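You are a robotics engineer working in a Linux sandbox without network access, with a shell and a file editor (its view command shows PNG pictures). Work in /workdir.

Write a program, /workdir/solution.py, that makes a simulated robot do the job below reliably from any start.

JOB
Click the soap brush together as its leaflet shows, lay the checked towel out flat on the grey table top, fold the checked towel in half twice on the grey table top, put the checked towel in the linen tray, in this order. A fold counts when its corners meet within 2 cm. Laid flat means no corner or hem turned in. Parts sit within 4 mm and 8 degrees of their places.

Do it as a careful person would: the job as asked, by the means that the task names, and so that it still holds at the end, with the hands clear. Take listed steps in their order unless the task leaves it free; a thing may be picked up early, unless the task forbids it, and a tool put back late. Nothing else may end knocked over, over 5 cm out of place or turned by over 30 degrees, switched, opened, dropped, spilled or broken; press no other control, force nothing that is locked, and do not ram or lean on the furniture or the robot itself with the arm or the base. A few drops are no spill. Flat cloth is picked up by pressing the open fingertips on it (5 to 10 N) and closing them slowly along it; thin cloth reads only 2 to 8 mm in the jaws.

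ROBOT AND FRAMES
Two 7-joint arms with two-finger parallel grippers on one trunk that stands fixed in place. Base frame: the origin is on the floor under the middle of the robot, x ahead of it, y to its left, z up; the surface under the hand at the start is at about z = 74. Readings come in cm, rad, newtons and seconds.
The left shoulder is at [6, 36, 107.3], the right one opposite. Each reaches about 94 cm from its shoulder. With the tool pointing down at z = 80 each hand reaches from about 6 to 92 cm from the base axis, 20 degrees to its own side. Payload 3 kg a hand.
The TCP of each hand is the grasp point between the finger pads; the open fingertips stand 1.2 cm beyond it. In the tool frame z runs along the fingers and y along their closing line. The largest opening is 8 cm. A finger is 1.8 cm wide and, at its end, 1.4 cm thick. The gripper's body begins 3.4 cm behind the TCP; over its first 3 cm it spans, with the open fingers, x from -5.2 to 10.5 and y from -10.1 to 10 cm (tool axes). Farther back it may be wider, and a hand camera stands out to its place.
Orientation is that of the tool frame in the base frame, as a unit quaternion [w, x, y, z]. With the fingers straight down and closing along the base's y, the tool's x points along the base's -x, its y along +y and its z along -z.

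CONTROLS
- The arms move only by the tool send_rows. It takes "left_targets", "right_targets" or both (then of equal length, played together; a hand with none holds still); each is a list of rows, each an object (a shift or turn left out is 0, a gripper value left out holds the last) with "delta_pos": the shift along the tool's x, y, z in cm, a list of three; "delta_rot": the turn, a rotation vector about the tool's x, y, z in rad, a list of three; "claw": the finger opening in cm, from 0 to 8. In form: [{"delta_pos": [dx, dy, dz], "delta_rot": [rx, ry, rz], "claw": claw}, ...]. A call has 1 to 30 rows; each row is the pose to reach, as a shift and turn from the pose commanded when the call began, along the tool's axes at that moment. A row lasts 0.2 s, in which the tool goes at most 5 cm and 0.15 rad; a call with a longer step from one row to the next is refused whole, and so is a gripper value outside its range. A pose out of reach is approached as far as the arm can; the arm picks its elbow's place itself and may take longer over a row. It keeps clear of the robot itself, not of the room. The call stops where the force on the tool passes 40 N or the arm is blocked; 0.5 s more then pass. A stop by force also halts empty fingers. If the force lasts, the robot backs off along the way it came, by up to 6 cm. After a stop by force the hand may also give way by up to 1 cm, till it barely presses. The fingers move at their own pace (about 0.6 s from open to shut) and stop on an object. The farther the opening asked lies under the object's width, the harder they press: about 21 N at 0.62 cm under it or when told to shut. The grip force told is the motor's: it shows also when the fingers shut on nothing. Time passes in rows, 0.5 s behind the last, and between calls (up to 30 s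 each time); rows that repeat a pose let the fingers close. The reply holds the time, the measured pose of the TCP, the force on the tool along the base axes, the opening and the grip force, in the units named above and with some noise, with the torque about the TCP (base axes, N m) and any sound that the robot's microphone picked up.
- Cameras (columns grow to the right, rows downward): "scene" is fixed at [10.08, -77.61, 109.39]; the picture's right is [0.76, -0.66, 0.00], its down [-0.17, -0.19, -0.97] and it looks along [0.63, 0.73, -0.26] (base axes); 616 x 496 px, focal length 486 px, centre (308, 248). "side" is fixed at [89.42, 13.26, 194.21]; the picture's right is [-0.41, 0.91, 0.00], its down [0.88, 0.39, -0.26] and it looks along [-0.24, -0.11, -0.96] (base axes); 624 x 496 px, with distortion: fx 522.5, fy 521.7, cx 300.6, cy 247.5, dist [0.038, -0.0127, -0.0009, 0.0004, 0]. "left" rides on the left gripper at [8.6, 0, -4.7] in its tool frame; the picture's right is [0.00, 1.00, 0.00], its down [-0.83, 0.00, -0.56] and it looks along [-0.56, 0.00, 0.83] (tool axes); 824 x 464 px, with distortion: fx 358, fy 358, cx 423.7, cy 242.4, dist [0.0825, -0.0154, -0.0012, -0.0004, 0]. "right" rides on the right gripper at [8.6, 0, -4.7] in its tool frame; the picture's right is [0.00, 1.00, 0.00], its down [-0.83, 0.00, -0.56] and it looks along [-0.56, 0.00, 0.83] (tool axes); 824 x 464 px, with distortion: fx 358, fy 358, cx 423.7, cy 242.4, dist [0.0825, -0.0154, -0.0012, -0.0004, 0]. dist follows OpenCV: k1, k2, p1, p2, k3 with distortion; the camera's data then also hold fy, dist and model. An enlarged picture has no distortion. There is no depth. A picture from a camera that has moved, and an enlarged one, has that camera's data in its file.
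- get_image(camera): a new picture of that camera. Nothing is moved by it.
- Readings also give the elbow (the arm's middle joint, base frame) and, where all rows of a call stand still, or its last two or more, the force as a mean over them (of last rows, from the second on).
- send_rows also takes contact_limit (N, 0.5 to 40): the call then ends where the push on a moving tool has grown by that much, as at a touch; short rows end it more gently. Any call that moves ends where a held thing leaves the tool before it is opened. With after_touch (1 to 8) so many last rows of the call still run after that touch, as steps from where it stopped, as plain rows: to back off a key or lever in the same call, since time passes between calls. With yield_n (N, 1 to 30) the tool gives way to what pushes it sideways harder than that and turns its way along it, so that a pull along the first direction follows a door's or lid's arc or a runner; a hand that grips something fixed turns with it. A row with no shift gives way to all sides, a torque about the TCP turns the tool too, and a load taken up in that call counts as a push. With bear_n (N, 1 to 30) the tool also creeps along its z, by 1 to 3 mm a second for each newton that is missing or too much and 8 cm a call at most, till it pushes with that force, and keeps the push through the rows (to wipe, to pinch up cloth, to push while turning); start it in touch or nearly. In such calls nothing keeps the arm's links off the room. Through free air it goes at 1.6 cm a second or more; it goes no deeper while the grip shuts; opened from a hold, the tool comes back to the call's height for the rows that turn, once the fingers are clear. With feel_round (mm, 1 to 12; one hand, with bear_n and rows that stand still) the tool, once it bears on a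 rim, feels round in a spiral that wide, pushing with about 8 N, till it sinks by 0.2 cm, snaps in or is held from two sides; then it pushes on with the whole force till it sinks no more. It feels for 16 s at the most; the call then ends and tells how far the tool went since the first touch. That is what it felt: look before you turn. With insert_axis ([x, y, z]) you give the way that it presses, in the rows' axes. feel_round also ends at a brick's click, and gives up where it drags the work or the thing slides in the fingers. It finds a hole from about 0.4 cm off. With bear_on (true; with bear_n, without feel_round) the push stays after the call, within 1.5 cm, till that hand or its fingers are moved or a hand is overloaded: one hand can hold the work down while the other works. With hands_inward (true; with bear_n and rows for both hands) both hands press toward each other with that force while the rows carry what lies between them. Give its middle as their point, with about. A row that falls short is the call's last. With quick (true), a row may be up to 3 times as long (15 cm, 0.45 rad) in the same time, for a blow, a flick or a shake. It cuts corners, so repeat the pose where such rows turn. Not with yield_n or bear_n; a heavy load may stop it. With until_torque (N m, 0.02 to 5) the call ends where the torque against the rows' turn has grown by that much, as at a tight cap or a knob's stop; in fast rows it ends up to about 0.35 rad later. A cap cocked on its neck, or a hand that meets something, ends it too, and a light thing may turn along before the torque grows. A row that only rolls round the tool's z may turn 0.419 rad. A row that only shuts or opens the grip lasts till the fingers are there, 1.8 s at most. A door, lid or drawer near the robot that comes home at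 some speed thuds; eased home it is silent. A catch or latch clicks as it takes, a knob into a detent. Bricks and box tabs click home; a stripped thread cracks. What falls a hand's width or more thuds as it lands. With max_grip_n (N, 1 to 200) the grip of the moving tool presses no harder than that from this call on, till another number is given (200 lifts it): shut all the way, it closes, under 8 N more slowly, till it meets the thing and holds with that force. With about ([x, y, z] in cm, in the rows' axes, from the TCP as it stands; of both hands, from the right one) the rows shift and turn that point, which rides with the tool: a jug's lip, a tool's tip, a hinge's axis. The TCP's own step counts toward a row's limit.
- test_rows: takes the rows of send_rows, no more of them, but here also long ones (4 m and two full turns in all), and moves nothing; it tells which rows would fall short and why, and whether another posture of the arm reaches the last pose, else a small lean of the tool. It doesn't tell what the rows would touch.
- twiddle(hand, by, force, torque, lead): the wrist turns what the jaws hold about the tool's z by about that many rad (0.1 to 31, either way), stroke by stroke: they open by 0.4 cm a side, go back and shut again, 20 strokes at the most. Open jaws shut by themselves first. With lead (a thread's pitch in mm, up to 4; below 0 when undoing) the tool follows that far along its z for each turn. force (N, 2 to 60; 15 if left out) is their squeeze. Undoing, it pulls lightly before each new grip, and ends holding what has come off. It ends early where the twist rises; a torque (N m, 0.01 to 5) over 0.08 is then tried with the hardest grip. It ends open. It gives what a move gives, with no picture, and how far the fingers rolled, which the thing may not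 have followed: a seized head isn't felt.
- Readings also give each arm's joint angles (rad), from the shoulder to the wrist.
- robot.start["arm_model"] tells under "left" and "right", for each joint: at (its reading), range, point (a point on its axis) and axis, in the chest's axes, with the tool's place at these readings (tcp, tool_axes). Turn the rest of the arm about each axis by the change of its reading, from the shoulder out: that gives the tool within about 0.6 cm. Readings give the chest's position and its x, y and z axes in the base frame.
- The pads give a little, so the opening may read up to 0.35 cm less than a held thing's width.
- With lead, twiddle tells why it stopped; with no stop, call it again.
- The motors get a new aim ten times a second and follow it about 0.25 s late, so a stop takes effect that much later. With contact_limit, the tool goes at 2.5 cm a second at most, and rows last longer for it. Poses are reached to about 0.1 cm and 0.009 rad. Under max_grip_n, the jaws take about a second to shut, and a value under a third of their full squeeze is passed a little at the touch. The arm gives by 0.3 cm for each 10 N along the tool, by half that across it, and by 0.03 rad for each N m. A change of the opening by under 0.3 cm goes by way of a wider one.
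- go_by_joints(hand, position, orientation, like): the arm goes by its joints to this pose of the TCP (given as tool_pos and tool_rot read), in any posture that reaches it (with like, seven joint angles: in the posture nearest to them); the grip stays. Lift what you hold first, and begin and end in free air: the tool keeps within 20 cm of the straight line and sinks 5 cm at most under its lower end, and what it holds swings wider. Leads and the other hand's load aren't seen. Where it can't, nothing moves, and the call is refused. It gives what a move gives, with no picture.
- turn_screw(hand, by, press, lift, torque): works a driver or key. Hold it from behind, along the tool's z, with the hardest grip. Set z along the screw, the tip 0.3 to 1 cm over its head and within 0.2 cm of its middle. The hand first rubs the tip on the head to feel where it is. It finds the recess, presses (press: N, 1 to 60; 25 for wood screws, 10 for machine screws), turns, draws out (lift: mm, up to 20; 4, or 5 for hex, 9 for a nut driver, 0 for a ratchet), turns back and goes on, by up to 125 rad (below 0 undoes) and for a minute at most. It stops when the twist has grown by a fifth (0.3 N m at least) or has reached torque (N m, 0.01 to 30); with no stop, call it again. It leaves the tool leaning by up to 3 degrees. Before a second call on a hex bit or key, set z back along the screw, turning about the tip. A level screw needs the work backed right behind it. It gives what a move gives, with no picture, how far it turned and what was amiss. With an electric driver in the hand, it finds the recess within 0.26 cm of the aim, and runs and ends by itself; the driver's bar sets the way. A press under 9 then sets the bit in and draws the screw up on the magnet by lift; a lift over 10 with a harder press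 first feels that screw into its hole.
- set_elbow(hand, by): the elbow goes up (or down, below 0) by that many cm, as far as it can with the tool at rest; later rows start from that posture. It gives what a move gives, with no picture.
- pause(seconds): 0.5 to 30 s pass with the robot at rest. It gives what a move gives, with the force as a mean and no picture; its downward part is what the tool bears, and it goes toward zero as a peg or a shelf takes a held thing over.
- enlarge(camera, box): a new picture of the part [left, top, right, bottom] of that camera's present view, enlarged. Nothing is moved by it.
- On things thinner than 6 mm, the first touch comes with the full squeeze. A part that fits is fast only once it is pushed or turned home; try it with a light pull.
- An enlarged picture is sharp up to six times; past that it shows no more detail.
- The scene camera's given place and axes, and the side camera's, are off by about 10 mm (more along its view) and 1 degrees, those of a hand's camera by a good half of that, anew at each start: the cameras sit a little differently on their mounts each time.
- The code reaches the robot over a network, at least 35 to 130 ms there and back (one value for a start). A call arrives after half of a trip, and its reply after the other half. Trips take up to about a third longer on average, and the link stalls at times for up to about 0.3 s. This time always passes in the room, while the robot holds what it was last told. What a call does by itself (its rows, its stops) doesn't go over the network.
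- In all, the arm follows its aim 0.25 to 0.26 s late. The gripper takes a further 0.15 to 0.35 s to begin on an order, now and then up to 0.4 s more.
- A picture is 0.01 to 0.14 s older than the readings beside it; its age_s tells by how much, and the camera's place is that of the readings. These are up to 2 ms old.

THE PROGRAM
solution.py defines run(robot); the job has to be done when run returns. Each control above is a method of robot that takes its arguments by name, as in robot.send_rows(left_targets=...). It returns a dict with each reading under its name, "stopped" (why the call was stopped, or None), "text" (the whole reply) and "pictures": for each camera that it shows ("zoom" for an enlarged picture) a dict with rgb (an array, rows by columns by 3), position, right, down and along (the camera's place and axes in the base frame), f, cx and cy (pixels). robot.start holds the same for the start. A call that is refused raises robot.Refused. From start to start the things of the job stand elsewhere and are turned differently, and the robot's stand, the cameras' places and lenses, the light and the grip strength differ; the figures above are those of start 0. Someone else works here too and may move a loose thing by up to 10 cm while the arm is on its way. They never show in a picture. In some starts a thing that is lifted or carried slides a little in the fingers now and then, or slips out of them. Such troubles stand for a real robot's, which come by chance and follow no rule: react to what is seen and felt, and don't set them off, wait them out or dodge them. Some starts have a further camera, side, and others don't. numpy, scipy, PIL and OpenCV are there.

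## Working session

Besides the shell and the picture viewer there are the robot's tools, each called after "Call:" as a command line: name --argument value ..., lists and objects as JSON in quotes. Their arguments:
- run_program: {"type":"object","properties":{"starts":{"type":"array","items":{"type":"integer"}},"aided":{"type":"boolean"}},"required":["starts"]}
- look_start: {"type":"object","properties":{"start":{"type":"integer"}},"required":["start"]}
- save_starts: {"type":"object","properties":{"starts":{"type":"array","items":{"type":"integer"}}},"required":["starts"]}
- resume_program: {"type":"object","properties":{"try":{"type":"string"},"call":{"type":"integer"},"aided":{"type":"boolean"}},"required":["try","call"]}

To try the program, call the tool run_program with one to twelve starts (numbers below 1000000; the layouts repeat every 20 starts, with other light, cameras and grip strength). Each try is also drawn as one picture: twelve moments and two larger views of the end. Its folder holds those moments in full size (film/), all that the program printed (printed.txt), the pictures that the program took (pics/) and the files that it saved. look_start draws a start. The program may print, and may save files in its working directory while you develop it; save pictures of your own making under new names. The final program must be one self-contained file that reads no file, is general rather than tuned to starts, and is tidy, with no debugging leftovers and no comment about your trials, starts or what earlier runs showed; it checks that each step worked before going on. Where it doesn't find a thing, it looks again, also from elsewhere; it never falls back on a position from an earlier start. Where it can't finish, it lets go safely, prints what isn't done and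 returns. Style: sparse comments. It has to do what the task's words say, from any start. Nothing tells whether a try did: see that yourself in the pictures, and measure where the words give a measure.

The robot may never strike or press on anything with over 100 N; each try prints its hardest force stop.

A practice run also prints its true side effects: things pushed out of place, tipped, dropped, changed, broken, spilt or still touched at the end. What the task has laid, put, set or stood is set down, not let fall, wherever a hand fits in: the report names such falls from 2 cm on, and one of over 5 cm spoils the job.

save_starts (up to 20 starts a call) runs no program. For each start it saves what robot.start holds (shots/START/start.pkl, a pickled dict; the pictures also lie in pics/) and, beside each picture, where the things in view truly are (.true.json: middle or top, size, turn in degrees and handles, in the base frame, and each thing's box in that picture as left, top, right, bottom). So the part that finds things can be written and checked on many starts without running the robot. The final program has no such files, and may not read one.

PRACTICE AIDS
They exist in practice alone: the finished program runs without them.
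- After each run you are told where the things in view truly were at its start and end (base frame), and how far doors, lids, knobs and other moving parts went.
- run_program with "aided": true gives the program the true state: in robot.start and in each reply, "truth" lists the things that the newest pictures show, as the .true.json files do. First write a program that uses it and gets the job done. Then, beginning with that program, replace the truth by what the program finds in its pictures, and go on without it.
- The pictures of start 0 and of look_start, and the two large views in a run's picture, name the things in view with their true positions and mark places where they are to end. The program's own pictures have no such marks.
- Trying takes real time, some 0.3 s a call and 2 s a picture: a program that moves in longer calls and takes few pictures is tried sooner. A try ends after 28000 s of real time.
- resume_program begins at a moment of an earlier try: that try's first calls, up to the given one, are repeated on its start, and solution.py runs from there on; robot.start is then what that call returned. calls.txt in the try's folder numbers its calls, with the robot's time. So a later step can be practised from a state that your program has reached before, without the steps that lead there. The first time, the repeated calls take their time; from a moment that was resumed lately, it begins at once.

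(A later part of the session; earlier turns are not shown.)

```bash
cd /workdir && cat dev.py exp.py full.py ed.py; cat tw.sh cyc.sh mm.sh pl.sh; cat /tmp/m2.py /tmp/a.py
```

```text
import sys,glob,time,pickle,json
for _f in sorted(glob.glob('/workdir/src/*.py')):
    exec(compile(open(_f).read(),_f,'exec'))
np.set_printoptions(precision=2,suppress=True,linewidth=200)
T0=time.time()
def truth(r):
    return {t['name']:t for t in r.get('truth',[])}
def log(A,tag,hands=HANDS):
    r=A.last
    extra=[l for l in r['text'].split('\n') if not l.startswith(('left_','right_','chest','time','left joints','right joints'))]
    print(f"[{time.time()-T0:.0f}|{r['time']}] {tag}", *(f"{h[0]}:{r[h+'_tool_pos']} w{r[h+'_gripper_width']} g{r[h+'_grip_force']} F{A.force(h)}" for h in hands), [e[:150] for e in extra] or '')
def pj(c,p):
    d=np.array(p)-c['position']; z=d@c['along']
    return c['cx']+c['f']*(d@c['right'])/z, c['cy']+c['f']*(d@c['down'])/z, z
def zoom(robot,cam,p,half,c=None):
    c=c or robot.get_image(camera=cam)['pictures'][cam]
    u,v,z=pj(c,p); h=half*c['f']/z
    H,W=c['rgb'].shape[:2]
    return robot.enlarge(camera=cam,box=[int(max(0,u-h)),int(max(0,v-h)),int(min(W,u+h)),int(min(H,v+h))])
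import builtins,os
_LOG=open('log.txt','a',buffering=1) if '/runs/' in os.getcwd() else sys.stdout
def print(*a,**k): builtins.print(*a,file=_LOG,**k)
def tw(r):
    t=truth(r).get('checked towel')
    return t and (t['own_corners'],t['lies_open'])
def loadpic(f):
    d=json.load(open(f[:-4]+'.json')); d['rgb']=cv2.imread(f)[:,:,::-1].copy(); return d

CAM=np.array([8.6,0,-4.7]); ALONG=np.array([-0.563,0,0.826])
def viewpose(target,d,yaw,pitch,roll=0):
    R=turn([roll,0,0])@down(yaw,pitch)
    return (np.array(target)-d*(R@ALONG)-R@CAM,R)
_N=[0]
def snap(A,h,tag,box=None,mount=None):
    r=A.robot.get_image(camera=h) if box is None else A.robot.enlarge(camera=h,box=box)
    p=r['pictures'][h if box is None else 'zoom']; _N[0]+=1
    os.makedirs('d',exist_ok=True); n=f'd/{_N[0]:03d}_{tag}_{h}'
    cv2.imwrite(n+'.png',p['rgb'][:,:,::-1])
    d={k:(v.tolist() if hasattr(v,'tolist') else v) for k,v in p.items() if k!='rgb'}
    d['last']={k:v for k,v in A.last.items() if k.startswith(('left_','right_'))}; d['truth']=r.get('truth')
    json.dump(d,open(n+'.json','w'))
    TR.update(truth(r))
    return View(p,mount)
TR={}

class Spy:
    """wraps robot: logs every call, saves pictures with truth"""
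    def __init__(s,robot): s.r=robot; s.start=robot.start; s.Refused=robot.Refused; s.last=robot.start; s.n=0; TR.update(truth(robot.start))
    def __getattr__(s,name):
        f=getattr(s.r,name)
        def call(**k):
            import inspect
            s.n+=1; r=f(**k); TR.update(truth(r))
            who=[fr.function for fr in inspect.stack(0)[1:7] if fr.function not in('send','move','go','grip','carry','look','run','<module>','_run_code','_run_module_as_main','wrapped','g')][:2]
            if 'left_tool_pos' in r:
                s.last=r
                hs=[h for h in HANDS if h+'_targets' in k] or HANDS
                extra=[l[:110] for l in r['text'].split('\n') if not l.startswith(('left_','right_','chest','time','left joints','right joints'))]
                extra=['touch' if 'as much as was asked' in e else e for e in extra]
                print(f"{s.n} [{time.time()-T0:.0f}|{r['time']}] {'<'.join(who)}", *(f"{h[0]}:{np.round(r[h+'_tool_pos'],1).tolist()} w{r[h+'_gripper_width']} g{r[h+'_grip_force']:.0f} F{np.round(r[h+'_contact_force']).astype(int).tolist()}".replace(', ',',') for h in hs), *extra)
            for cam,p in r.get('pictures',{}).items():
                os.makedirs('d',exist_ok=True); n=f"d/{s.n:03d}_{('rep' if who[0]=='own' else who[-1]) if who else 'run'}_{k['camera']}"
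                cv2.imwrite(n+'.png',p['rgb'][:,:,::-1])
                d={a:(v.tolist() if hasattr(v,'tolist') else v) for a,v in p.items() if a!='rgb'}
                d['last']={a:v for a,v in s.last.items() if a.startswith(('left_','right_'))}; d['truth']=r.get('truth')
                json.dump(d,open(n+'.json','w')); CUR[0]=n
                if tw(r) and 'towel' in SHOW and tw(r)!=CUR[1]: print('     truth',str(tw(r)).replace(', ',',')); CUR[1]=tw(r)
            return r
        return call
CUR=['d/000',None]; SHOW={'towel'}
def drawcloth(c):
    im=c.plan.rgb[:,:,::-1].copy(); im[~c.plan.seen]//=2
    for p in c.plan.pixel(c.outline[::4]): cv2.circle(im,tuple(np.int32(p).tolist()),0,(255,0,255),-1)
    for k in c.corners():
        a,b=(tuple(np.int32(c.plan.pixel(p)).tolist()) for p in (k.place,k.place+3*k.inward))
        cv2.line(im,a,b,(0,0,255),1); cv2.putText(im,f'{k.flaw:.1f}',a,0,0.5,(255,0,0),2)
    return im
def hook():
    ci=Cloth.__init__
    def wrapped(self,plan,*a,**k):
        ci(self,plan,*a,**k); im=drawcloth(self)
        if len(self.outline)>100:
            h=Sheet(self.outline); print(f'     sheet mid {h.middle} L{h.lengths} W{h.widths} rag {h.ragged:.1f} blunt {h.blunt:.1f} area {self.area:.0f}')
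        if 'checked towel' in TR:
            for i,p in enumerate(TR['checked towel']['own_corners']):
                q=tuple(np.int32(plan.pixel(plan.view.slide(p,plan.z))).tolist()); cv2.circle(im,q,5,(0,255,255),1); cv2.putText(im,str(i),(q[0]-16,q[1]+14),0,0.5,(0,255,255),2)
        cv2.imwrite(CUR[0]+'_plan.jpg',im)
        np.savez_compressed(CUR[0]+'_plan.npz',rgb=plan.rgb,seen=plan.seen,origin=plan.origin,cell=plan.cell,z=plan.z,eye=plan.view.eye)
    Cloth.__init__=wrapped
def TrueSite():
    tb=TR['grey table top']['top']; t=TR['linen tray']; tray=(np.array(t.get('top',t.get('centre'))[:2]),math.radians(t['yaw']+90))
    t=TR['soap brush leaflet']; a=math.radians(t['yaw']+90)
    s=Site(tb[0]-30.75,tb[1]+48,tray,(np.array(t['centre'][:2])-9.9*heading(a),a))
    t=TR['ring rest']; s.rest=(np.array(t['centre'][:2]),math.radians(t['yaw']+90))
    for n,t in TR.items():
        if n in('brush dish','bristle head','soap chamber','push top'): s.posts[n]=(np.array(t['centre'][:2]),max(t['size'][:2])/2,t['foot_top_z'][1]-74)
    return s
def xcal(A,E):
    V=[E.look(h) for h in HANDS]
    A.move({h:at(A.pos(h),108) for h in HANDS})
    for x,y,d,yaw,pitch,roll in [(78,12,60,0.3,0.3,0),(68,0,50,0.9,0.0,0.15),(64,0,50,-0.3,-0.45,0.55),(58,18,50,-0.6,-0.8,0.15),(52,26,56,0,-0.55,0),(70,22,62,0,-0.35,0)]:
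        A.move({h:viewpose([x,SIDE[h]*y,74],d,-SIDE[h]*yaw,pitch,-SIDE[h]*roll) for h in HANDS},hold=1)
        V+=[E.look(h) for h in HANDS]
    E.mounts,P=fit_mounts(V,HANDS*7); print('mounts',E.mounts); pickle.dump(E.mounts,open(f'/workdir/cache/m{NUM}.pkl','wb'))
def sidepic(robot,p,half=28):
    return zoom(robot,'scene',p,half,robot.r.get_image(camera='scene')['pictures']['scene'])

import re,traceback
sys.path.insert(0,'/workdir')
NUM=int((re.findall(r'start(\d+)',os.getcwd()) or [0])[-1])
def prime(robot,cal=True):
    """works both from a start and from a resumed moment"""
    import lay
    TR.update(lay.layout(NUM)); TR.update(json.load(open('/workdir/cache/leaf.json')).get(str(NUM%20),{}))
    hook(); R=Spy(robot)
    if 'arm_model' not in robot.start or 'left' not in robot.start.get('pictures',{}) or 'right' not in robot.start.get('pictures',{}):
        st=dict(R.pause(seconds=0.5)); st['arm_model']=pickle.load(open(f'/workdir/shots/{NUM%20}/start.pkl','rb'))['arm_model']
        st['pictures']={h:R.get_image(camera=h)['pictures'][h] for h in HANDS}; R.start=st
    A=Arms(R); E=Eyes(R,A); f=f'/workdir/cache/m{NUM}.pkl'
    if os.path.exists(f): E.mounts=pickle.load(open(f,'rb'))
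    elif cal: xcal(A,E)
    return R,A,E
def guarded(f):
    def run(robot):
        try: f(robot)
        except Exception: print(traceback.format_exc()[-900:])
    return run
def clear_parts(A):
    """dev: shove everything that is in the towel's way to the left edge"""
    S=TrueSite(); lim=S.tray[0][1]+13+48
    for name,z,w in (('push top',1.5,6),('soap chamber',2.6,8),('bristle head',4.2,6),('brush dish',2.3,4)):
        p,r,top=S.posts[name]
        if p[1]-r>lim+3: continue
        c=lattice(S.front+np.arange(5,34),S.left-np.arange(r+0.5,14),(74,)); ok=S.gaps(c,(name,))>r+1.5
        to=c[np.argmax(c[:,1]-100*~ok-0.01*abs(c[:,0]-p[0]))][:2]; off=np.array([-3.7*(r>4),0])
        rot=A.leaned('left',at(max(p,to,key=lambda q:q[0])+off,74+z+8),down(-1.57))[1]
        A.go('left',(at(p+off,86),rot),at(p+off,74+z),claw=w); A.grip(['left'],0,max_grip_n=25)
        A.go('left',at(p+off,80+z),at(to+off,80+z),at(to+off,74+z)); A.grip(['left'],min(w,A.width('left')+1.5)); A.go('left',at(to+off,86))
        TR[name]['centre'][:2]=to.tolist(); S.posts[name]=(to,r,top)
def own(R):
    R.get_image(camera='scene'); return np.array(TR['checked towel']['own_corners'])
def variant():
    n=int(open('/workdir/cache/n').read()); open('/workdir/cache/n','w').write(str(n+1)); print('VARIANT',n); return n
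def spread():
    C=np.array(TR['checked towel']['own_corners'])[:,:2]
    return f"01 {C[1]-C[0]} 32 {C[2]-C[3]} 30 {C[0]-C[3]} 21 {C[1]-C[2]} max {max(dist(a,b) for a in C for b in C):.1f}"
def traced(obj,*names):
    for n in names:
        def g(*a,f=getattr(obj,n),n=n,**k):
            v=f(*a,**k); print('   ',n,'->',v); return v
        setattr(obj,n,g)
DEBUG={}
def loadview(f,mounts=None):
    d=loadpic(f); d={k:(np.array(v) if isinstance(v,list) and k!='truth' else v) for k,v in d.items()}
    L=d['last']; hand=min(HANDS,key=lambda h:dist(L[h+'_tool_pos'],d['position']))
    class FA(Arms):
        def __init__(s): s.last=L
    class FR:
        def get_image(s,camera): return {'pictures':{camera:d}}
    E=Eyes.__new__(Eyes); E.arms=FA(); E.robot=FR(); E.mounts=mounts or {h:np.zeros(6) for h in HANDS}
    v=E.look(hand); v.hand=hand; v.truth={t['name']:t for t in d['truth'] or []}; v.arms=E.arms; return v
def surveyed(n):
    d=f"/workdir/runs/0{22 if n<10 else 23}_start{n}"; fs=sorted(glob.glob(d+'/d/*xcal*.png'))
    V=[loadview(f) for f in fs]; c=f'/workdir/cache/sv{n}.pkl'
    if not os.path.exists(c): pickle.dump(fit_mounts(V,[v.hand for v in V]),open(c,'wb'))
    M,P=pickle.load(open(c,'rb')); import lay; T=lay.layout(n); T.update(json.load(open('/workdir/cache/leaf.json')).get(str(n),{}))
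    for v in V: v.remount(M[v.hand]); T.update(v.truth)
    return V,M,P,T
def DEBUG_PRINT(*a): print('   >',*(round(float(v),2) if isinstance(v,(float,np.floating)) else v for v in a))
def brush_truth(R):
    for c in('left','scene'): R.get_image(camera=c)
    d=np.array(TR['brush dish']['centre']); ok=True; out=[]
    for n,z in(('bristle head',76.95),('brush seal',77.9),('soap chamber',80.4),('push top',82.95)):
        e=np.array(TR[n]['centre'])-at(d,z); ok&=np.linalg.norm(e)<0.33 and min(TR[n]['tilt'],180-TR[n]['tilt'])<5; out.append(f"{e.round(2).tolist()}/{TR[n]['tilt']}")
    print('RES brush',ok,d,*out)
def begin(robot):
    import lay
    TR.update(lay.layout(NUM)); hook(); R=Spy(robot); A=Arms(R); E=Eyes(R,A); S,V=survey(A,E)
    pickle.dump(E.mounts,open(f'/workdir/cache/m{NUM}.pkl','wb')); return R,A,E,S,V
def save_site(S):
    pickle.dump(dict(front=S.front,left=S.left,tray=S.tray,leaflet=S.leaflet,rest=S.rest,dish=S.posts.get(DISH)),open(f'/workdir/cache/site{NUM}.pkl','wb'))
def load_site():
    d=pickle.load(open(f'/workdir/cache/site{NUM}.pkl','rb')); S=Site(d['front'],d['left'],d['tray'],d['leaflet']); S.rest=d['rest']; S.posts={DISH:d['dish']}; return S
def DEBUG_STAGE(stage,h,T):
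    t=TR.get('checked towel'); out=''
    if t:
        C=np.array(t['own_corners']); out=f"open {t['lies_open']}"; m=max(dist(a,b) for a in C for b in C)
        if m<7: out+=f" SPREAD {m:.1f} {((C[:,:2]-C[:,:2].mean(0))@h.left).round(1)}"
        elif dist(C[0],C[1])+dist(C[2],C[3])<12: out+=f" PAIRS {(C[1]-C[0])[:2].round(1)} {(C[2]-C[3])[:2].round(1)}"
    neat=f"mid{(h.middle-T.room).round(0)} L{h.lengths.round(1)} W{h.widths.round(1)} r{h.ragged:.1f} b{h.blunt:.1f} a{h.area/47/33:.3f}" if h.ragged<3.5 and h.blunt<4.5 else ''
    print(f"STAGE {stage} @{CUR[0][2:5]} {neat} {out}")
def tsheet():
    C=np.array(TR['checked towel']['own_corners'])[:,:2]; m=C.mean(0)
    return np.array([C[np.argmax((C-m)@s)] for s in ((-1,1),(1,1),(1,-1),(-1,-1))])
def look(T,tag):
    T.stand_over(T.room); c=T.see('right',T.room,(23,32),0.2); h=Sheet(c.outline); DEBUG_STAGE(tag,h,T); return c,h
def stance(T,hand,way,v):
    a,b,c,d=tsheet(); left=unit(a+b-c-d); ahead=-left_of(left)
    p={('left',1):b,('right',1):c,('left',-1):a,('right',-1):d}[hand,way]
    u,w=-SIDE[hand]*left,-way*ahead
    if v[0]=='across': return T.stance(hand,p+v[1]*unit(u+w),bearing(u+w),False,v[2])
    if v[0]=='along': return T.stance(hand,p+v[1]*unit(u+w),bearing(u+w),True,v[2])
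    if v[0]=='par': return T.stance(hand,p+v[1]*w+v[3]*u,bearing(u),False,v[2])
def both(T,ahead,span,height,sl):
    return {h:T.holding(h,T.spot(ahead,SIDE[h]*span/2),height,T.angle-SIDE[h]*(math.pi/2-sl[h])) for h in HANDS}
def cycle(R,T,way,vs,rel,pic=False):
    A=T.arms; vs=dict(zip(HANDS,vs)); print('CYCLE',way,vs,rel)
    try:
        T.pinch({h:stance(T,h,way,vs[h]) for h in HANDS},ease=1.6,press=6)
    except Lost as e:
        print('LOST',e); T.release(HANDS,5); return look(T,'x')
    sl={h:-way*math.pi/4*(vs[h][0]!='par') for h in HANDS}; span=T.span()-3
    T.carry(T.rise(HANDS,8),both(T,-way*4,span,40,sl),both(T,-way*13,span,40,sl))
    span=T.stretch(48)-0.8
    if pic: sidepic(R,at(T.spot(-way*13,0),96),30)
    T.carry(*(both(T,way*a,span,z,sl) for a,z in [(-19,34),(-16,29),(-10,25),(0,15),(10,6),(14.5,rel[0])]),speed=16)
    if pic: [R.get_image(camera=h) for h in HANDS]
    if rel[1]: A.grip(HANDS,0,0,0,rel[2],bear_n=rel[1]); T.twist.clear()
    else: T.release(HANDS,rel[2])
    return look(T,'c')
def tq(A,h): return (A.rot(h).T@np.array(A.last[h+'_wrist_torque']))[0]
def trypinch(R,T,ways,v,press,mode):
    A=T.arms; R.get_image(camera='scene')
    S={h:stance(T,h,ways[h],v) for h in ways}
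    A.move({h:(s[0]+3*UP,s[1]) for h,s in S.items()},{h:(s[0]+0.6*UP,s[1]) for h,s in S.items()},claw=dict.fromkeys(S,v[2]),max_grip_n=200,speed=12)
    A.grip(S,None,None,None,bear_n=press)
    pre={h:f"z{A.pos(h)[2]:.2f} tilt{A.rot(h)[2,1]*1000:.0f} tq{tq(A,h):.2f}" for h in S}; t=A.last['time']
    if mode[0]=='m': st=A.grip(S,0,bear_n=press,max_grip_n=mode[1])
    else: st=A.grip(S,*np.arange(v[2]-mode[1],0.2,-mode[1]),0,bear_n=press)
    t=A.last['time']-t; w={h:A.width(h) for h in S}
    A.move(T.rise(S,1.5),claw=dict.fromkeys(S,0),hold=1)
    print('PINCH',v,press,mode,f'{t:.1f}s',*(f"| {pre[h][:6]} {pre[h].split()[-1]} w{w[h]}>{A.width(h)}/{A.last[h+'_grip_force']:.0f} {'ok' if A.width(h)>0.08 else 'MISS'}" for h in S),'STOP' if st else '')
    A.move({h:(s[0]+0.4*UP,s[1]) for h,s in S.items()})
    A.grip(S,0,0,v[2]+0.5,bear_n=3,max_grip_n=200); A.move(T.rise(S,3))
def layers(axis):
    C=np.array(TR['checked towel']['own_corners']); m=C[:,:2].mean(0)
    print('   > along',((C[:,:2]-m)@axis).round(1),'across',((C[:,:2]-m)@left_of(axis)).round(1),'z',C[:,2]-74,'max',round(max(dist(a,b) for a in C for b in C),1))
def tray(R,T,pack,along,depth,opening,rel):
    A=T.arms; hand,inward='right',bearing(pack.left); layers(pack.left)
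    place=pack.corners[2:].mean(0)+depth*pack.left; middle,angle=T.site.tray
< truncated lines 241-306 >
...an(0)+(edge+op/2)*pack.left; middle,angle=T.site.tray
    later=angle+math.pi*(way>0); s=T.stance(hand,place,inward,True,op,later-inward+0.4); T.touch({hand:s},press,3); p0,r0=A.pose(hand)
    ws=[*np.arange(op-0.45,1.5,-0.45)]
    rows=[(p0+at(pack.left,0)*share*(op-w0)/2,r0,w) for w0,w in zip([op]+ws,ws+[ws[-1]])]
    st=A.send({hand:rows+[(rows[-1][0],r0,0)]*2},bear_n=press,max_grip_n=15); w=A.width(hand)
    A.move(T.rise([hand],0.8),claw={hand:0},hold=2,max_grip_n=16); print('   > shut',w,A.width(hand),st); T.twist[hand]=s[2]
    lift=[(place+5*pack.left,6,inward),(place+14*pack.left,18,inward),(place+12*pack.left,26,inward),(middle+way*path[0][0]*heading(angle),26,later)]
    T.carry(*({hand:T.holding(hand,*s)} for s in lift),speed=15,hold=3)
    sidepic(R,A.pos(hand)-12*UP,16); print('   > z',np.array(TR['checked towel']['own_corners'])[:,2]-A.pos(hand)[2]+1.2,A.width(hand))
    n=23.6-edge-op
    T.carry(*({hand:T.holding(hand,middle+way*a*heading(angle),z,later,('tray',))} for a,z in path),speed=12)
    T.release([hand],5)
    c=T.find(middle); DEBUG_STAGE('t',Sheet(c.outline),T); layers(heading(angle))
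def cornerof(h,k):
    hand='left' if k<2 else 'right'; u=-SIDE[hand]*h.left; w=h.ahead*(1 if k in(0,3) else -1)
    return hand,h.corners[k],unit(u+w)
def dig(R,T,h,k,depth,path):
    A=T.arms; hand,p,n=cornerof(h,k); o=OTHER[hand]
    A.go(o,A.leaned(o,at(p+[-4,-SIDE[hand]*30],74+10),down(SIDE[hand]*1.45,0.7)),claw=8)
    s=T.stance(hand,p+depth*n,bearing(n),False,5); T.pinch({hand:s}); r0=A.rot(hand); tip=A.pos(hand)+TIP*r0[:,2]
    for run,z,pitch,pic in path:
        r=turn(at(left_of(n),0)*pitch)@r0; A.go(hand,(at(tip[:2]+run*n,74+z)-TIP*r[:,2],r),speed=10)
        if pic: T.eyes.look(o,at(tip[:2]+(run-4)*n,76)+lattice((-7,7),(-3,3),(-3,5))); print('   >',TR['checked towel']['own_corners'][1])
    T.release([hand],5)
def iron(R,T,h,k,z):
    A=T.arms; hand,p,n=cornerof(h,k); o=OTHER[hand]
    q=h.middle+12*n; so=T.stance(o,q,bearing(-n),False,3); s=T.stance(hand,p+8*n,bearing(n),False,0.5)
    T.touch({hand:s,o:so},4); p0=A.pos(hand)
    A.go(hand,p0+z*UP,p0+z*UP-7.5*at(n,0),speed=6); A.grip([hand],None,None,None,bear_n=5); A.move(T.rise(HANDS,6))
def rep(R,tag):
    C=own(R); print('   >',tag,'z',(C[:,2]-74).round(1),'hems',np.array([dist(C[i],C[(i+1)%4]) for i in range(4)]).round(1),'diag',round(dist(C[0],C[2]),1),round(dist(C[1],C[3]),1)); return C
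def iron1(R,T,h,k,z):
    A=T.arms; hand,p,n=cornerof(h,k); o=OTHER[hand]; A.go(o,T.aside(o)); rep(R,'before')
    r=down(bearing(n)+math.pi/2*(1 if abs(A.wrist(hand,at(p,0),bearing(n)+math.pi/2))<1.6 else -1))
    A.go(hand,(at(p+8*n,86),r),at(p+8*n,75.2+z),claw=0.5); A.go(hand,at(p+1*n,75.2+z),speed=6); rep(R,'slid')
    A.grip([hand],*[None]*10,bear_n=6); rep(R,'pressed'); A.move(T.rise([hand],8)); rep(R,'up')
    A.wait(10); rep(R,'10s')
def hang(R,T,c,hem,ahead=0):
    A=T.arms; h=Sheet(c.outline); a,b,cc,d=h.corners
    K={hand:min(c.corners(),key=lambda k:dist(k.place,p)) for hand,p in zip(HANDS,(b,cc) if hem>0 else (a,d))}
    T.pinch({hand:T.corner_stance(hand,k,bearing(k.inward),0) for hand,k in K.items()},ease=1.6)
    slant,span=-hem*math.pi/4,np.clip(T.span()-2,26,39)
    T.carry(T.rise(HANDS,8),T.both(0,span,42,slant),T.both(ahead,span,42,slant))
    return T.stretch(48)-0.8,slant
def shake(T,offs):
    A=T.arms
    return A.send({h:[(A.pos(h)+np.array(o,float),A.rot(h),None) for o in offs] for h in HANDS},quick=True)
def flip(R,T,c,slant,end=14.2):
    A=T.arms; h=Sheet(c.outline); a,b,cc,d=h.corners
    K={hand:min(c.corners(),key=lambda k:dist(k.place,p)) for hand,p in zip(HANDS,(a,d))}
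    T.pinch({hand:T.corner_stance(hand,k,bearing(k.inward),0) for hand,k in K.items()},ease=1.6)
    span=np.clip(T.span()-2,26,39)
    T.carry(T.rise(HANDS,8),T.both(-4,span,40,slant),T.both(-13,span,40,slant)); span=T.stretch(48)-0.8
    brink=T.site.front-T.room[0]-4.5
    T.carry(*(T.both(x,span,z,slant) for x,z in [(brink,38),(brink,22),(-10,12),(4,5),(end-3,3.5),(end,1.5)]),speed=16); T.release(HANDS,5)
def skim(T,paths,z,op=0.5):
    A=T.arms; rot={}
    for hand,(p,q) in paths.items():
        y=min((bearing(q-p)+k*math.pi for k in (0,1)),key=lambda y:abs(A.wrist(hand,at(p,0),y))); rot[hand]=A.leaned(hand,at(q,77),down(y),1.0)[1]
    def P(hand,p,dz): r=rot[hand]; return at(p,74+dz+0.9*abs(r[2,0])+(op/2+1.4)*abs(r[2,1]))-TIP*r[:,2],r
    A.move({h:A.leaned(h,*P(h,p,10)) for h,(p,q) in paths.items()},{h:P(h,p,2) for h,(p,q) in paths.items()},claw=dict.fromkeys(paths,op))
    A.move({h:P(h,p,z) for h,(p,q) in paths.items()},speed=6); A.move({h:P(h,q,z) for h,(p,q) in paths.items()},speed=8); A.move(T.rise(paths,6))
def comb(T,hand,strokes,hold,z,op=0.5,press=None,quarter=False):
    A=T.arms; o=OTHER[hand]
    so=T.stance(o,hold,0,False,3); A.go(hand,T.rise([hand],8*(A.pos(hand)[2]<86))[hand],A.leaned(hand,at(strokes[0][1],90),down()))
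    T.touch({o:so},8); A.grip([o],None,None,bear_n=8,bear_on=True)
    for p,q in strokes:
        while (s:=T.stance(hand,q,bearing(q-p),quarter,op)) is None or A.slack(hand,at(p,76),s[1])<0.5: q=q+0.5*unit(p-q)
        e,r=s[0],s[1]; b=e+at(p-q,0)
        A.go(hand,A.pos(hand)+4*UP,A.leaned(hand,b+5*UP,r,0.5),(b+1.5*UP,r),claw=op)
        if press:
            A.go(hand,(b+0.3*UP,r),speed=6); A.send({hand:[(b+k*(e-b),r,None) for k in [0,0,0,*np.linspace(0,1,9)]]},bear_n=press)
        else: A.go(hand,(b+z*UP,r),(b+z*UP,r),(e+z*UP,r),speed=7)
        print('   > F',A.force(hand).round(1),A.pos(hand)[2])
    A.move(T.rise(HANDS,6))
def ends(R):
    C=own(R)[:,:2]; m=C.mean(0); l=C[C[:,1]>m[1]].mean(0); r=C[C[:,1]<m[1]].mean(0); return l,r
def restretch(R,T):
    A=T.arms; l,r=ends(R); u=unit(l-r); w=-left_of(u); gap=(47.6-dist(l,r))/2
    A.move(T.rise(HANDS,8))
    T.touch({h:T.stance(h,p+7.5*w-SIDE[h]*3*u,bearing(-SIDE[h]*u),False,8) for h,p in zip(HANDS,(l,r))},5)
    T.slide({h:[(k*gap*SIDE[h]*u,8) for k in (0.15,0.3,0.45,0.6,0.75,0.9,1,1)] for h in HANDS},5)
    A.move(T.rise(HANDS,12),{'left':T.aside('left')})
def nip(R,T,off,ops,press,lift=7):
    A=T.arms; hand='right'; l,r=ends(R); u=unit(l-r); w=-left_of(u); print('CYCLE',off,ops,press,'len',round(dist(l,r),1))
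    s=T.stance(hand,(l+r)/2+7.7*w+off*u,bearing(u),True,ops[0]); T.touch({hand:s},press,2.2); ws=[]
    for i,op in enumerate(ops):
        if i: A.go(hand,A.pos(hand)+0.6*UP,claw=1.5,max_grip_n=200); A.grip([hand],op); A.go(hand,s[0]+0.5*UP); A.grip([hand],None,None,None,bear_n=press)
        T.slide({hand:[((0,0),x) for x in (op,0,0)]},press); ws.append(A.width(hand))
    A.move(T.rise([hand],0.8),claw={hand:0},hold=2,max_grip_n=16); ws.append(A.width(hand)); p=A.pos(hand)
    A.go(hand,p+lift*UP,speed=12); ws.append(A.width(hand)); print('   >',ws); R.enlarge(camera='right',box=[174,140,674,464])
    A.go(hand,p+1*UP,speed=12); A.grip([hand],4)
    restretch(R,T)
def midfold(R,T,strip,op,press,x=-0.5):
    A=T.arms; hand,inward="right",bearing(strip.left); C0=own(R)
    s=T.stance(hand,strip.middle+x*strip.ahead,inward,True,op,math.pi-inward); T.touch({hand:s},press,2.2)
    T.slide({hand:[((0,0),w) for w in (op,0,0)]},press); w=A.width(hand)
    A.move(T.rise([hand],0.8),claw={hand:0},hold=2,max_grip_n=40); T.twist[hand]=s[2]; print('   > w',w,A.width(hand),'moved',((own(R)-C0)[:,:2]@strip.left).round(1))
    brink=np.array([T.site.front,T.room[1]-3])
    T.carry(T.rise([hand],22),{hand:T.holding(hand,brink-[4,0],24,math.pi)},speed=15,hold=2); sidepic(R,A.pos(hand)-11*UP,16)
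    T.draw(hand,brink,0.0,[(-4,13),(6,7),(18,4),(24.5,2)]); look(T,'b'); layers(heading(0))
def endscoop(R,T,strip,op,out,roll,press):
    A=T.arms; hand,back="right",strip.left; inward=bearing(back); C0=own(R); end=strip.corners[2:].mean(0)
    p,r,tw,_=T.stance(hand,end+(op/2-out)*back,inward,True,op,-inward)
    r=turn(at(left_of(back),0)*-roll)@r; s=(p,r,tw,op); T.touch({hand:s},press,2.2)
    ws=np.arange(op-0.45,1.5,-0.45); n=len(ws)
    T.slide({hand:[(0.225*min(k,n)*back,ws[min(k,n-1)]*(k<n+1)) for k in range(n+3)]},press); w=A.width(hand)
    A.move(T.rise([hand],0.8),claw={hand:0},hold=2,max_grip_n=16); T.twist[hand]=tw; print('   > w',w,A.width(hand),'moved',((own(R)-C0)[:,:2]@strip.left).round(1))
    T.carry({hand:T.holding(hand,end+8*back,8,inward)}); R.enlarge(camera='right',box=[174,140,674,464])
    return end
def zfold(R,T,strip,end):
    A=T.arms; hand="right"; back=strip.left; brink=np.array([T.site.front,T.room[1]-3])
    T.carry(*({hand:T.holding(hand,*s)} for s in [(end+22*back,28,bearing(back)),(end+26*back,48,bearing(back)),(brink-[4,0],48,0)]),speed=15,hold=3)
    sidepic(R,A.pos(hand)-23*UP,27)
    T.carry(*({hand:T.holding(hand,brink+[a,0],z,0)} for a,z in [(-4,14),(8,8),(24,10),(30,18),(30,26)]),speed=14); sidepic(R,at(brink+[16,0],84),20)
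    C=np.array(TR['checked towel']['own_corners']); tip=C[C[:,2]<80,:2].mean(0); print('   > tip',tip-brink,C)
    T.carry(*({hand:T.holding(hand,tip+[a,0],z,0)} for a,z in [(24,20),(16,14),(8,6),(4.3,2)]),speed=12); T.release([hand],5)
    look(T,'b'); layers(heading(0))
def rolled(T,hand,place,z,yaw,direction,roll):
    r=turn(at(left_of(heading(direction)),0)*roll)@down(yaw); pt=at(place,74+z)
    r=T.arms.leaned(hand,pt-TIP*r[:,2],r,1.2)[1]; return pt-TIP*r[:,2],r
def midgrab(R,T,strip,op,press,x=-0.5,y=0,grip=40):
    A=T.arms; hand,inward="right",bearing(strip.left); C0=own(R)
    s=T.stance(hand,strip.middle+x*strip.ahead+y*strip.left,inward,True,op,-inward); T.touch({hand:s},press,2.2)
    T.slide({hand:[((0,0),w) for w in (op,0,0)]},press); w=A.width(hand)
    A.move(T.rise([hand],0.8),claw={hand:0},hold=2,max_grip_n=grip); T.twist[hand]=s[2]; print('   > w',w,A.width(hand),'moved',((own(R)-C0)[:,:2]@strip.left).round(1))
    T.carry(T.rise([hand],22),speed=15)
LAND={'A':(math.pi,[(32,24,0),(30,18,0.2),(20,11,0.7),(8,8,1.0),(6.5,2,0)]),
      'A0':(math.pi,[(32,24,0),(30,18,0),(20,10,0),(9,5,0),(6.5,2,0)]),
      'B':(0,[(-9,22,0),(-9,7,0),(6,6,0),(18,4,0),(24.5,2,0)]),
      'C':(0,[(-9,22,0),(-9,9,0.5),(4,8,0.9),(22,8,0.9),(24.5,2,0)])}
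def land(R,T,name,pic=False):
    A=T.arms; hand='right'; d,path=LAND[name]; brink=np.array([T.site.front,T.room[1]-3])
    P=[{hand:rolled(T,hand,brink+[a,0],z,T.twist[hand],d,r)} for a,z,r in path]
    T.carry(P[0],speed=15,hold=4)
    if pic: sidepic(R,A.pos(hand)-11*UP,16)
    T.carry(*P[1:],speed=12); own(R); print('CYCLE',name); layers(heading(d))
def relift(T,name):
    A=T.arms; d=LAND[name][0]; b=-at(heading(d),0); p=A.pos('right')
    T.carry({'right':p+4*b+9*UP},{'right':p+14*b+18*UP},{'right':p+17*b+21*UP},speed=15)
def section(R,T,off,op,press,step,x=1.1):
    A=T.arms; hand='right'; l,r=ends(R); u=unit(l-r); w=-left_of(u); print('CYCLE',off,op,press,step)
    s=T.stance(hand,(l+r)/2+x*w+off*u,bearing(u),True,op); T.touch({hand:s},press,2.2); ws=[]
    for a,b in ((op,op/2),(op/2,1.5),(1.5,0)):
        A.send({hand:[(*A.pose(hand),v) for v in [*np.arange(a-step,b+0.3,-step),b]]},bear_n=press,max_grip_n=30); ws.append(A.width(hand))
        R.enlarge(camera='right',box=[284,230,564,464])
    p=A.pos(hand); A.go(hand,p+4*UP,speed=12); ws.append(A.width(hand)); print('   >',ws); R.enlarge(camera='right',box=[284,230,564,464])
    A.go(hand,p+1*UP,speed=12); A.grip([hand],4); restretch(R,T)
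exec(open('/workdir/dev.py').read())
@guarded
def run(robot):
    SHOW.clear(); R,A,E,S,V=begin(robot); B=Brush(A,E,S); T=Towel(A,E,S)
    B.assemble(V,T.spot(0,LONG/2)); save_site(S); print('RES calls',R.n); SHOW.add('towel')
    T.sight_tray(); T.choose_room(); print('RES room',T.room.round())
    T.stow(); print('RES DONE')
import re
class F:
    def __init__(s,n): s.p='/workdir/src/'+n+'.py'; s.s=open(s.p).read()
    def __enter__(s): return s
    def __exit__(s,t,*a):
        if t is None: open(s.p,'w').write(s.s)
    def r(s,a,b,n=1):
        assert a in s.s,a; s.s=s.s.replace(a,b,n)
    def m(s,name,new,ind='    '):
        m=re.search(r'^'+ind+'def '+name+r'\(.*?\n(?=\n+ {0,%d}\S|\Z)'%len(ind),s.s,re.S|re.M); assert m,name
        s.s=s.s[:m.start()]+new.lstrip('\n')+s.s[m.end()+(0 if new else 1):]
#!/bin/bash
cd /workdir; for d in runs/$1_start${2:-*}; do echo "== $d $(tail -12 $d/log.txt | grep -oE '\[[0-9]+\|[0-9.]+\]' | tail -1)"; sed -n '/RES room/,$p' $d/log.txt | grep -E "^STAGE|^RES|   > |Error|Failed:|reach|passed its|other arm|unwind" | sed -E 's/^([0-9]+) \[[^]]*\] ([a-z_<]*).*(out of reach|passed its limit|other arm).*/\1 \2 \3/; s/^([0-9]+) .*(unwind).*/\1 \2/; s/np.float64//g; s/(\.[0-9])[0-9]{3,}/\1/g; s/pinched //; s/corner \[/c[/; s/^   > //; s/\. / /g; s/\.\]/]/g; s/passed its limit/40N/' | tr -s ' ' | tr '\n' ';' | sed 's/STAGE/\n S/g'; echo; done
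#!/bin/bash
cd /workdir; d=$(ls -d runs/$1_*); grep -E "^CYCLE|^STAGE|LOST|   > |rror|reach|passed its|force on the tool" $d/log.txt | sed -E 's/^([0-9]+) \[[^]]*\] ([a-z_<]*).*(out of reach|force on the tool).*/\1 \2 \3/; s/np.float64//g; s/pinched True/p/; s/^   > //; s/.left.: //; s/.right.: //; s/d02.*//' | tr -s ' ' | tr '\n' ';' | sed 's/CYCLE/\nC/g'; echo
#!/bin/bash
# mm.sh cols w RUN...
cd /workdir; c=$1; w=$2; shift 2; fs=""; for r in "$@"; do ./cyc.sh $r; for f in $(ls runs/${r}_*/d/*.png | grep -vE "prime|_rep_|_ends_|_midfold_sc|_endscoop_sc" | awk '{a[NR]=$0} END{for(i=1+'${SKIP:-0}';i<=NR;i++) print a[i]}'); do p=${f%.png}_plan.jpg; [ -f $p ] && fs="$fs $p" || fs="$fs $f"; done; done; python3 mont.py v/a.jpg $c $w $fs; date
#!/bin/bash
# pl.sh RUN cols width start:call,call ...
cd /workdir; r=$1; c=$2; w=$3; shift 3; fs=""; for a in "$@"; do for k in $(echo ${a#*:} | tr ',' ' '); do fs="$fs $(ls runs/${r}_start${a%:*}/d/$(printf %03d $((10#$k)))_*plan.jpg)"; done; done; python3 mont.py v/a.jpg $c $w $fs
exec(open('/workdir/dev.py').read())
from mont import mont
class P: pass
def plan(f):
    d=np.load(f); p=Plan.__new__(Plan); p.rgb,p.seen,p.origin,p.cell,p.z=d['rgb'],d['seen'],d['origin'],float(d['cell']),float(d['z'])
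    r,c=np.mgrid[:p.seen.shape[0],:p.seen.shape[1]]; p.xy=np.stack([p.origin[0]-p.cell*r,p.origin[1]-p.cell*c],-1); return p
if __name__=='__main__':
  for f in sorted(glob.glob('runs/03[2468]*/d/*npz')):
    t={t['name']:t for t in json.load(open(f[:-9]+'.json'))['truth'] or []}.get('checked towel')
    if t and t['lies_open']>0.86:
        h=Sheet(Cloth(plan(f)).outline); C=np.array(t['own_corners'])[:,:2]
        print(f[5:22],t['lies_open'],h.lengths.round(1),h.widths.round(1),'%.1f %.1f'%(h.ragged,h.blunt),'area %.3f'%(Cloth(plan(f)).area/47/33),np.array([np.linalg.norm(C-c,axis=1).min() for c in h.corners]).round(1))
import sys; sys.argv=['x']; exec(open('/tmp/m2.py').read().split("if __name__")[0])
ims=[]
for s,k in((42,192),(47,172),(50,233),(41,184)):
    p=plan(glob.glob(f'runs/063_start{s}/d/{k}*npz')[0]); c=Cloth(p); im=p.rgb[:,:,::-1].copy(); im[~p.seen]//=2
    for q in p.pixel(c.outline[::3]): cv2.circle(im,tuple(np.int32(q).tolist()),0,(255,0,255),-1)
    ims.append(im)
cv2.imwrite('v/a.jpg',mont(ims,2,800))
```

```bash
cd /workdir && cat src/c_site.py src/d_find.py
```

```text
TRAY_HALF, TRAY_RIM, TRAY_FLOOR = np.array([15.25, 11.25]), 2.8, 0.6
REST_HALF, REST_HEIGHT = np.array([3.7, 2.2]), 0.7
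LEAFLET_HALF, LEAFLET_HEIGHT, LEAFLET_LEAN = 21.0, 26.5, math.radians(30)
HAND_BODY = np.vstack([lattice((-3.2, 0, 3.2), np.linspace(-10.1, 10.1, 7), (-3.4, -10)),
                       lattice((-5.2,), (-4, 0, 4), (-4, -9)),
                       lattice((7, 10.5), (-1.6, 1.6), (-3.4, -8)),
                       lattice((-5, 5), (-5, 5), (-15, -22))])


def box_gap(excess):
    """The distance from a box, given how far a point lies beyond each pair of its faces."""
    return np.linalg.norm(np.maximum(excess, 0), axis=-1) + np.minimum(excess.max(-1), 0)


class Site:
    """The table and what stands on it. Boxes are (middle, bearing), posts are (middle, radius, height)."""

    def __init__(self, front, left, tray, leaflet):
        self.front, self.left, self.tray, self.leaflet = front, left, tray, leaflet
        self.rest = None
        self.posts = {}

    def on_table(self, xy):
        return (xy[..., 0] > self.front - 0.6) & (xy[..., 1] < self.left + 0.6)

    def gaps(self, points, but=()):
        """Each point's distance from the nearest thing on the table."""
        xy, height = points[..., :2], points[..., 2:] - TABLE
        excess = [np.concatenate([np.linalg.norm(xy - place, axis=-1, keepdims=True) - radius, height - top], -1)
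                  for name, (place, radius, top) in self.posts.items() if name not in but]
        for name, box, half, top in (("tray", self.tray, TRAY_HALF, TRAY_RIM), ("rest", self.rest, REST_HALF, REST_HEIGHT)):
            if box and name not in but:
                excess.append(np.concatenate([np.abs((xy - box[0]) @ frame(box[1])) - half, height - top], -1))
        local = (xy - self.leaflet[0]) @ frame(self.leaflet[1])
        face = height * math.sin(LEAFLET_LEAN) - local[..., :1] * math.cos(LEAFLET_LEAN)
        excess.append(np.concatenate([face, np.abs(local[..., 1:]) - LEAFLET_HALF, height - LEAFLET_HEIGHT], -1))
        return np.min([box_gap(e) for e in excess], axis=0)

    def room_for(self, position, rotation, opening, but=()):
        """The hand's distance from the things on the table, and that of its body from the table."""
        fingers = np.vstack([lattice((-0.9, 0.9), (-opening / 2 - 1.4, 0, opening / 2 + 1.4), (TIP,)),
                             lattice((-1, 1), (-opening / 2 - 2.8, opening / 2 + 2.8), (-2,))])
        body = HAND_BODY @ rotation.T + position
        return min(self.gaps(np.vstack([body, fingers @ rotation.T + position]), but).min(), body[:, 2].min() - TABLE)

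    def screen(self, view):
        """Hides the leaflet and the posts in a view."""
        for place, radius, top in self.posts.values():
            view.hide(at(place, TABLE) + np.vstack([circle(radius + 0.6, 0), circle(min(radius, 2.7) + 0.6, top)]))
        back = LEAFLET_HEIGHT * math.tan(LEAFLET_LEAN)
        view.hide(np.array([at(self.leaflet[0] + frame(self.leaflet[1]) @ [x, side * (LEAFLET_HALF + 0.7)], TABLE + z)
                            for x, z in ((-0.5, 0), (20, 0), (back - 0.5, LEAFLET_HEIGHT + 0.7)) for side in (-1, 1)]))
        return view


class Part:
    """A round part of the brush: its outline as (radius, height) and how its colour differs from the table's."""

    def __init__(self, name, profile, tone, grip=0.0, width=0.0, seat=0.0, clicks=False, from_inside=False):
        self.name, self.profile, self.tone = name, profile, np.array(tone, float)
        self.grip, self.width, self.seat, self.clicks = grip, width, seat, clicks
        self.radius, self.height = np.max(profile, axis=0)
        self.points = np.vstack([circle(*ring) for ring in profile])
        self.loose, self.tight = (0.0, width + 0.7) if from_inside else (min(8.0, 2 * self.radius + 2.2), 0.0)

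    def outline(self, view, foot):
        """Points on the part's silhouette and their outward directions."""
        points = self.points + foot
        uv = view.pixels(points)
        hull = cv2.convexHull(uv.astype(np.float32), returnPoints=False)[:, 0]
        hull = np.append(hull, hull[0])
        run = lengths_along(uv[hull])
        rim = resampled(points[hull], run, np.linspace(0, run[-1], 64, endpoint=False))
        outward = unit(np.cross(np.roll(rim, 1, 0) - np.roll(rim, -1, 0), rim - view.eye))
        return rim, outward * np.sign(((rim - rim.mean(0)) * outward).sum())

    def fit(self, view, foot, reach=1.5):
        """The place near the given one where the outline fits best, and how well it does."""
        pixel = dist(foot, view.eye) / view.lens[0, 0]
        for span in (reach, reach / 4, reach / 16):
            rim, outward = self.outline(view, foot)
            shifts = lattice(np.linspace(-span, span, 15), np.linspace(-span, span, 15), (0,))
            scores = view.edges(rim + shifts[:, None], max(span / 7, 2 * pixel, 0.08) * outward, self.tone)[0]
            foot = foot + shifts[scores.argmax()]
        return foot, scores.max()


DISH = Part("dish", ((4.25, 0), (4.1, 1.85), (3.95, 2.0)), (0, 0, -10))
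HEAD = Part("head", ((2.7, 1.7), (2.7, 2.75), (1.75, 4.1), (1.6, 4.3)), (8, -14, -3), 3.1, 3.5, 0.8)
SEAL = Part("seal", ((2.4, 0.05), (2.4, 0.3), (2.25, 0.4)), (-4, 0, -2), -0.3, 0.5, 3.7, from_inside=True)
CHAMBER = Part("chamber", ((2.45, 0), (2.6, 2.45), (2.05, 3.55), (1.3, 4.4)), (0, 30, 0), 1.4, 5.1, 4.2, True)
TOP = Part("push top", ((1.75, 0), (1.8, 1.1), (1.05, 1.9)), (0, 10, 0), 0.35, 3.5, 8.0, True)
PARTS = (DISH, HEAD, SEAL, CHAMBER, TOP)
DISH_PLAY = 0.25


def find_part(views, part, site):
    """Where the part stands on the table, if the views agree on its outline."""
    gap = 0.25 * np.hypot(*np.mgrid[-22:23, -22:23]) - part.radius
    band = np.float32(-np.sign(gap) * (np.abs(gap) < 0.6) / (gap + part.radius + 0.01))
    options = []
    for view in views:
        plan = Plan(view, (site.front + 24, site.left - 33), (28, 38), TABLE + 0.6 * part.height, 0.25)
        seen = plan.seen & site.on_table(plan.xy)
        if seen.any():
            layer = np.dstack(tones(plan.rgb, 0.5)) @ part.tone
            spot = cv2.filter2D(np.float32(seen * np.clip(layer - np.median(layer[seen]), -2, 7)), -1, band)
            peaks = spot == ndimage.maximum_filter(spot, 13)
            feet = [at(place, TABLE) for place in plan.xy[peaks][np.argsort(-spot[peaks])[:20]]]
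            for foot in [f for f in feet if site.gaps(f) > 0][:4]:
                foot = part.fit(view, foot, 2.0)[0]
                options.append((np.mean(sorted(part.fit(v, foot, 0.8)[1] for v in views)[-2:]), foot[:2]))
    DEBUG['options'] = options
    score, place = max(options, key=lambda o: o[0], default=(0, None))
    return place if score > 0.6 else None


def find_rest(view, place):
    """The middle and the bearing of the brown rest, if the seal at this place lies on it."""
    plan = Plan(view, place, (6, 6), TABLE + 0.3, 0.05)
    warm = tones(plan.rgb, 1.5)[2]
    brown = opened(plan.seen & (warm > np.median(warm[plan.seen]) + 0.4), 3)
    if brown.sum() * plan.cell ** 2 < 12:
        return None
    pieces = blobs(closed(brown, 10))
    box = cv2.boxPoints(cv2.minAreaRect(plan.xy[pieces[0]].astype(np.float32))).astype(float)
    angle = wrap(bearing(max(box[1] - box[0], box[2] - box[1], key=np.linalg.norm)), math.pi)
    return (box.mean(0), angle) if dist(box.mean(0), place) < 2.0 else None


def agreed(views, lines, outward):
    """The row of points along which most views show an edge; edges at other depths shift from view to view."""
    scores, shares = np.moveaxis([view.edges(lines, outward) for view in views], 1, 0)
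    seen = shares > 0.5
    return (scores * seen).sum(0) / (seen.sum(0) + 1.0)


def find_tray(views, middle=(65, 0), half=(42, 75)):
    """The middle of the wooden tray and the bearing of its long side."""
    votes = seen = 0
    for view in views:
        plan = Plan(view, middle, half, TABLE + TRAY_RIM, 0.25)
        warm = tones(plan.rgb)[2]
        votes = votes + plan.seen * np.clip((warm - np.percentile(warm[plan.seen], 20) - 0.2) / 0.3, 0, 1)
        seen = seen + plan.seen
    wood = np.float32(votes / np.maximum(seen, 1))
    offsets = -plan.cell * np.moveaxis(np.mgrid[-84:85, -84:85], 0, -1)
    options = []
    for angle in np.radians(np.arange(-90, 90, 2)):
        gap = box_gap(np.abs(offsets @ frame(angle)) - TRAY_HALF)
        band = np.float32(-np.clip(gap / 0.3, -1, 1) * (np.abs(gap) < 1.5))
        score = cv2.filter2D(wood, -1, band / band[band > 0].sum())
        options.append((score.max(), plan.xy.reshape(-1, 2)[score.argmax()], angle))
    score, place, angle = max(options, key=lambda o: o[0])
    DEBUG['tray'] = score
    return (place, angle) if score > 0.3 else None


def find_leaflet(views, points):
    """The middle of the leaflet's foot and the bearing toward its back, from the points seen on its print."""
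    points = points[(points[:, 2] > TABLE + 6) & (points[:, 2] < TABLE + LEAFLET_HEIGHT) & (np.abs(points[:, :2]).max(1) < 130)]
    options = []
    for angle in np.arange(-0.5, 0.5, 0.01):
        feet = np.sort(points[:, :2] @ heading(angle) - (points[:, 2] - TABLE) * math.tan(LEAFLET_LEAN))
        counts = np.searchsorted(feet, feet + 0.3) - np.searchsorted(feet, feet - 0.3)
        options += [(counts.max(), feet[counts.argmax()], angle)] if len(feet) else []
    count, foot, angle = max(options, default=(0, 0, 0))
    if count < 20:
        return None
    local = points[:, :2] @ frame(angle)
    printed = local[np.abs(local[:, 0] - (points[:, 2] - TABLE) * math.tan(LEAFLET_LEAN) - foot) < 0.5, 1]
    middles = np.percentile(printed, (2, 98)).mean() + np.arange(-8, 8, 0.2)
    slope = np.array([[foot + z * math.tan(LEAFLET_LEAN), 0, TABLE + z] for z in np.arange(1, 25, 0.5)])
    axes = turn([0, 0, angle]).T
    scores = sum(agreed(views, (slope + lattice((0,), middles + side, (0,))[:, None]) @ axes, 0.4 * axes[1])
                 for side in (-LEAFLET_HALF, LEAFLET_HALF))
    DEBUG['leaf'] = (count, scores.max())
    return frame(angle) @ [foot, middles[scores.argmax()]], angle


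def find_edge(views, start, end, outward, reach):
    """How far a line on the table can be shifted outward until all of it lies on the table's edge."""
    shifts, outward = np.arange(0, reach, 0.2), at(outward, 0)
    pieces = np.linspace(at(start, TABLE), at(end, TABLE), 120).reshape(12, 10, 3)
    scores = np.percentile(agreed(views, pieces + shifts[:, None, None, None] * outward, 0.4 * outward), 15, axis=1)
    first = np.argmax(scores > 0.7 * scores.max())
    DEBUG[reach] = (scores[:max(1,first-5)].max(), scores[first:first + 6].max(), scores.max())
    return shifts[first + scores[first:first + 6].argmax()]


def find_table(views, tray):
    """The x of the table's front edge and the y of its left edge, each less a margin."""
    x, y = tray + [-16, 55]
    x -= find_edge(views, (x, y - 55), (x, y + 12), (-1, 0), 30) - 1.0
    y += find_edge(views, (x, y), (x + 35, y), (0, 1), 45) - 1.0
    return x, y


def survey(arms, eyes):
    """Looks over the table with both hands, aligns their cameras and finds what is to stay in place."""
    views = [eyes.look(h) for h in HANDS]
    arms.move({h: at(arms.pos(h), TABLE + 34) for h in HANDS})
    for x, y, distance, yaw, pitch, roll in ((78, 12, 60, 0.3, 0.3, 0), (68, 0, 50, 0.9, 0, 0.15),
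                                             (64, 0, 50, -0.3, -0.45, 0.55), (58, 18, 50, -0.6, -0.8, 0.15),
                                             (52, 26, 56, 0, -0.55, 0), (70, 22, 62, 0, -0.35, 0)):
        poses = {}
        for hand in HANDS:
            rotation = turn([-SIDE[hand] * roll, 0, 0]) @ down(-SIDE[hand] * yaw, pitch)
            poses[hand] = (at((x, SIDE[hand] * y), TABLE) - rotation @ (CAMERA + distance * CAMERA_AXIS), rotation)
        arms.move(poses, hold=1)
        views += [eyes.look(h) for h in HANDS]
    eyes.mounts, points = fit_mounts(views, HANDS * (len(views) // 2))
    tray = find_tray(views[-4:]) or find_tray(views)
    leaflet = find_leaflet(views, points)
    if not tray or not leaflet:
        raise Failed("the tray or the leaflet shows in none of the views")
    return Site(*find_table(views, tray[0]), tray, leaflet), views[-6::2]
```

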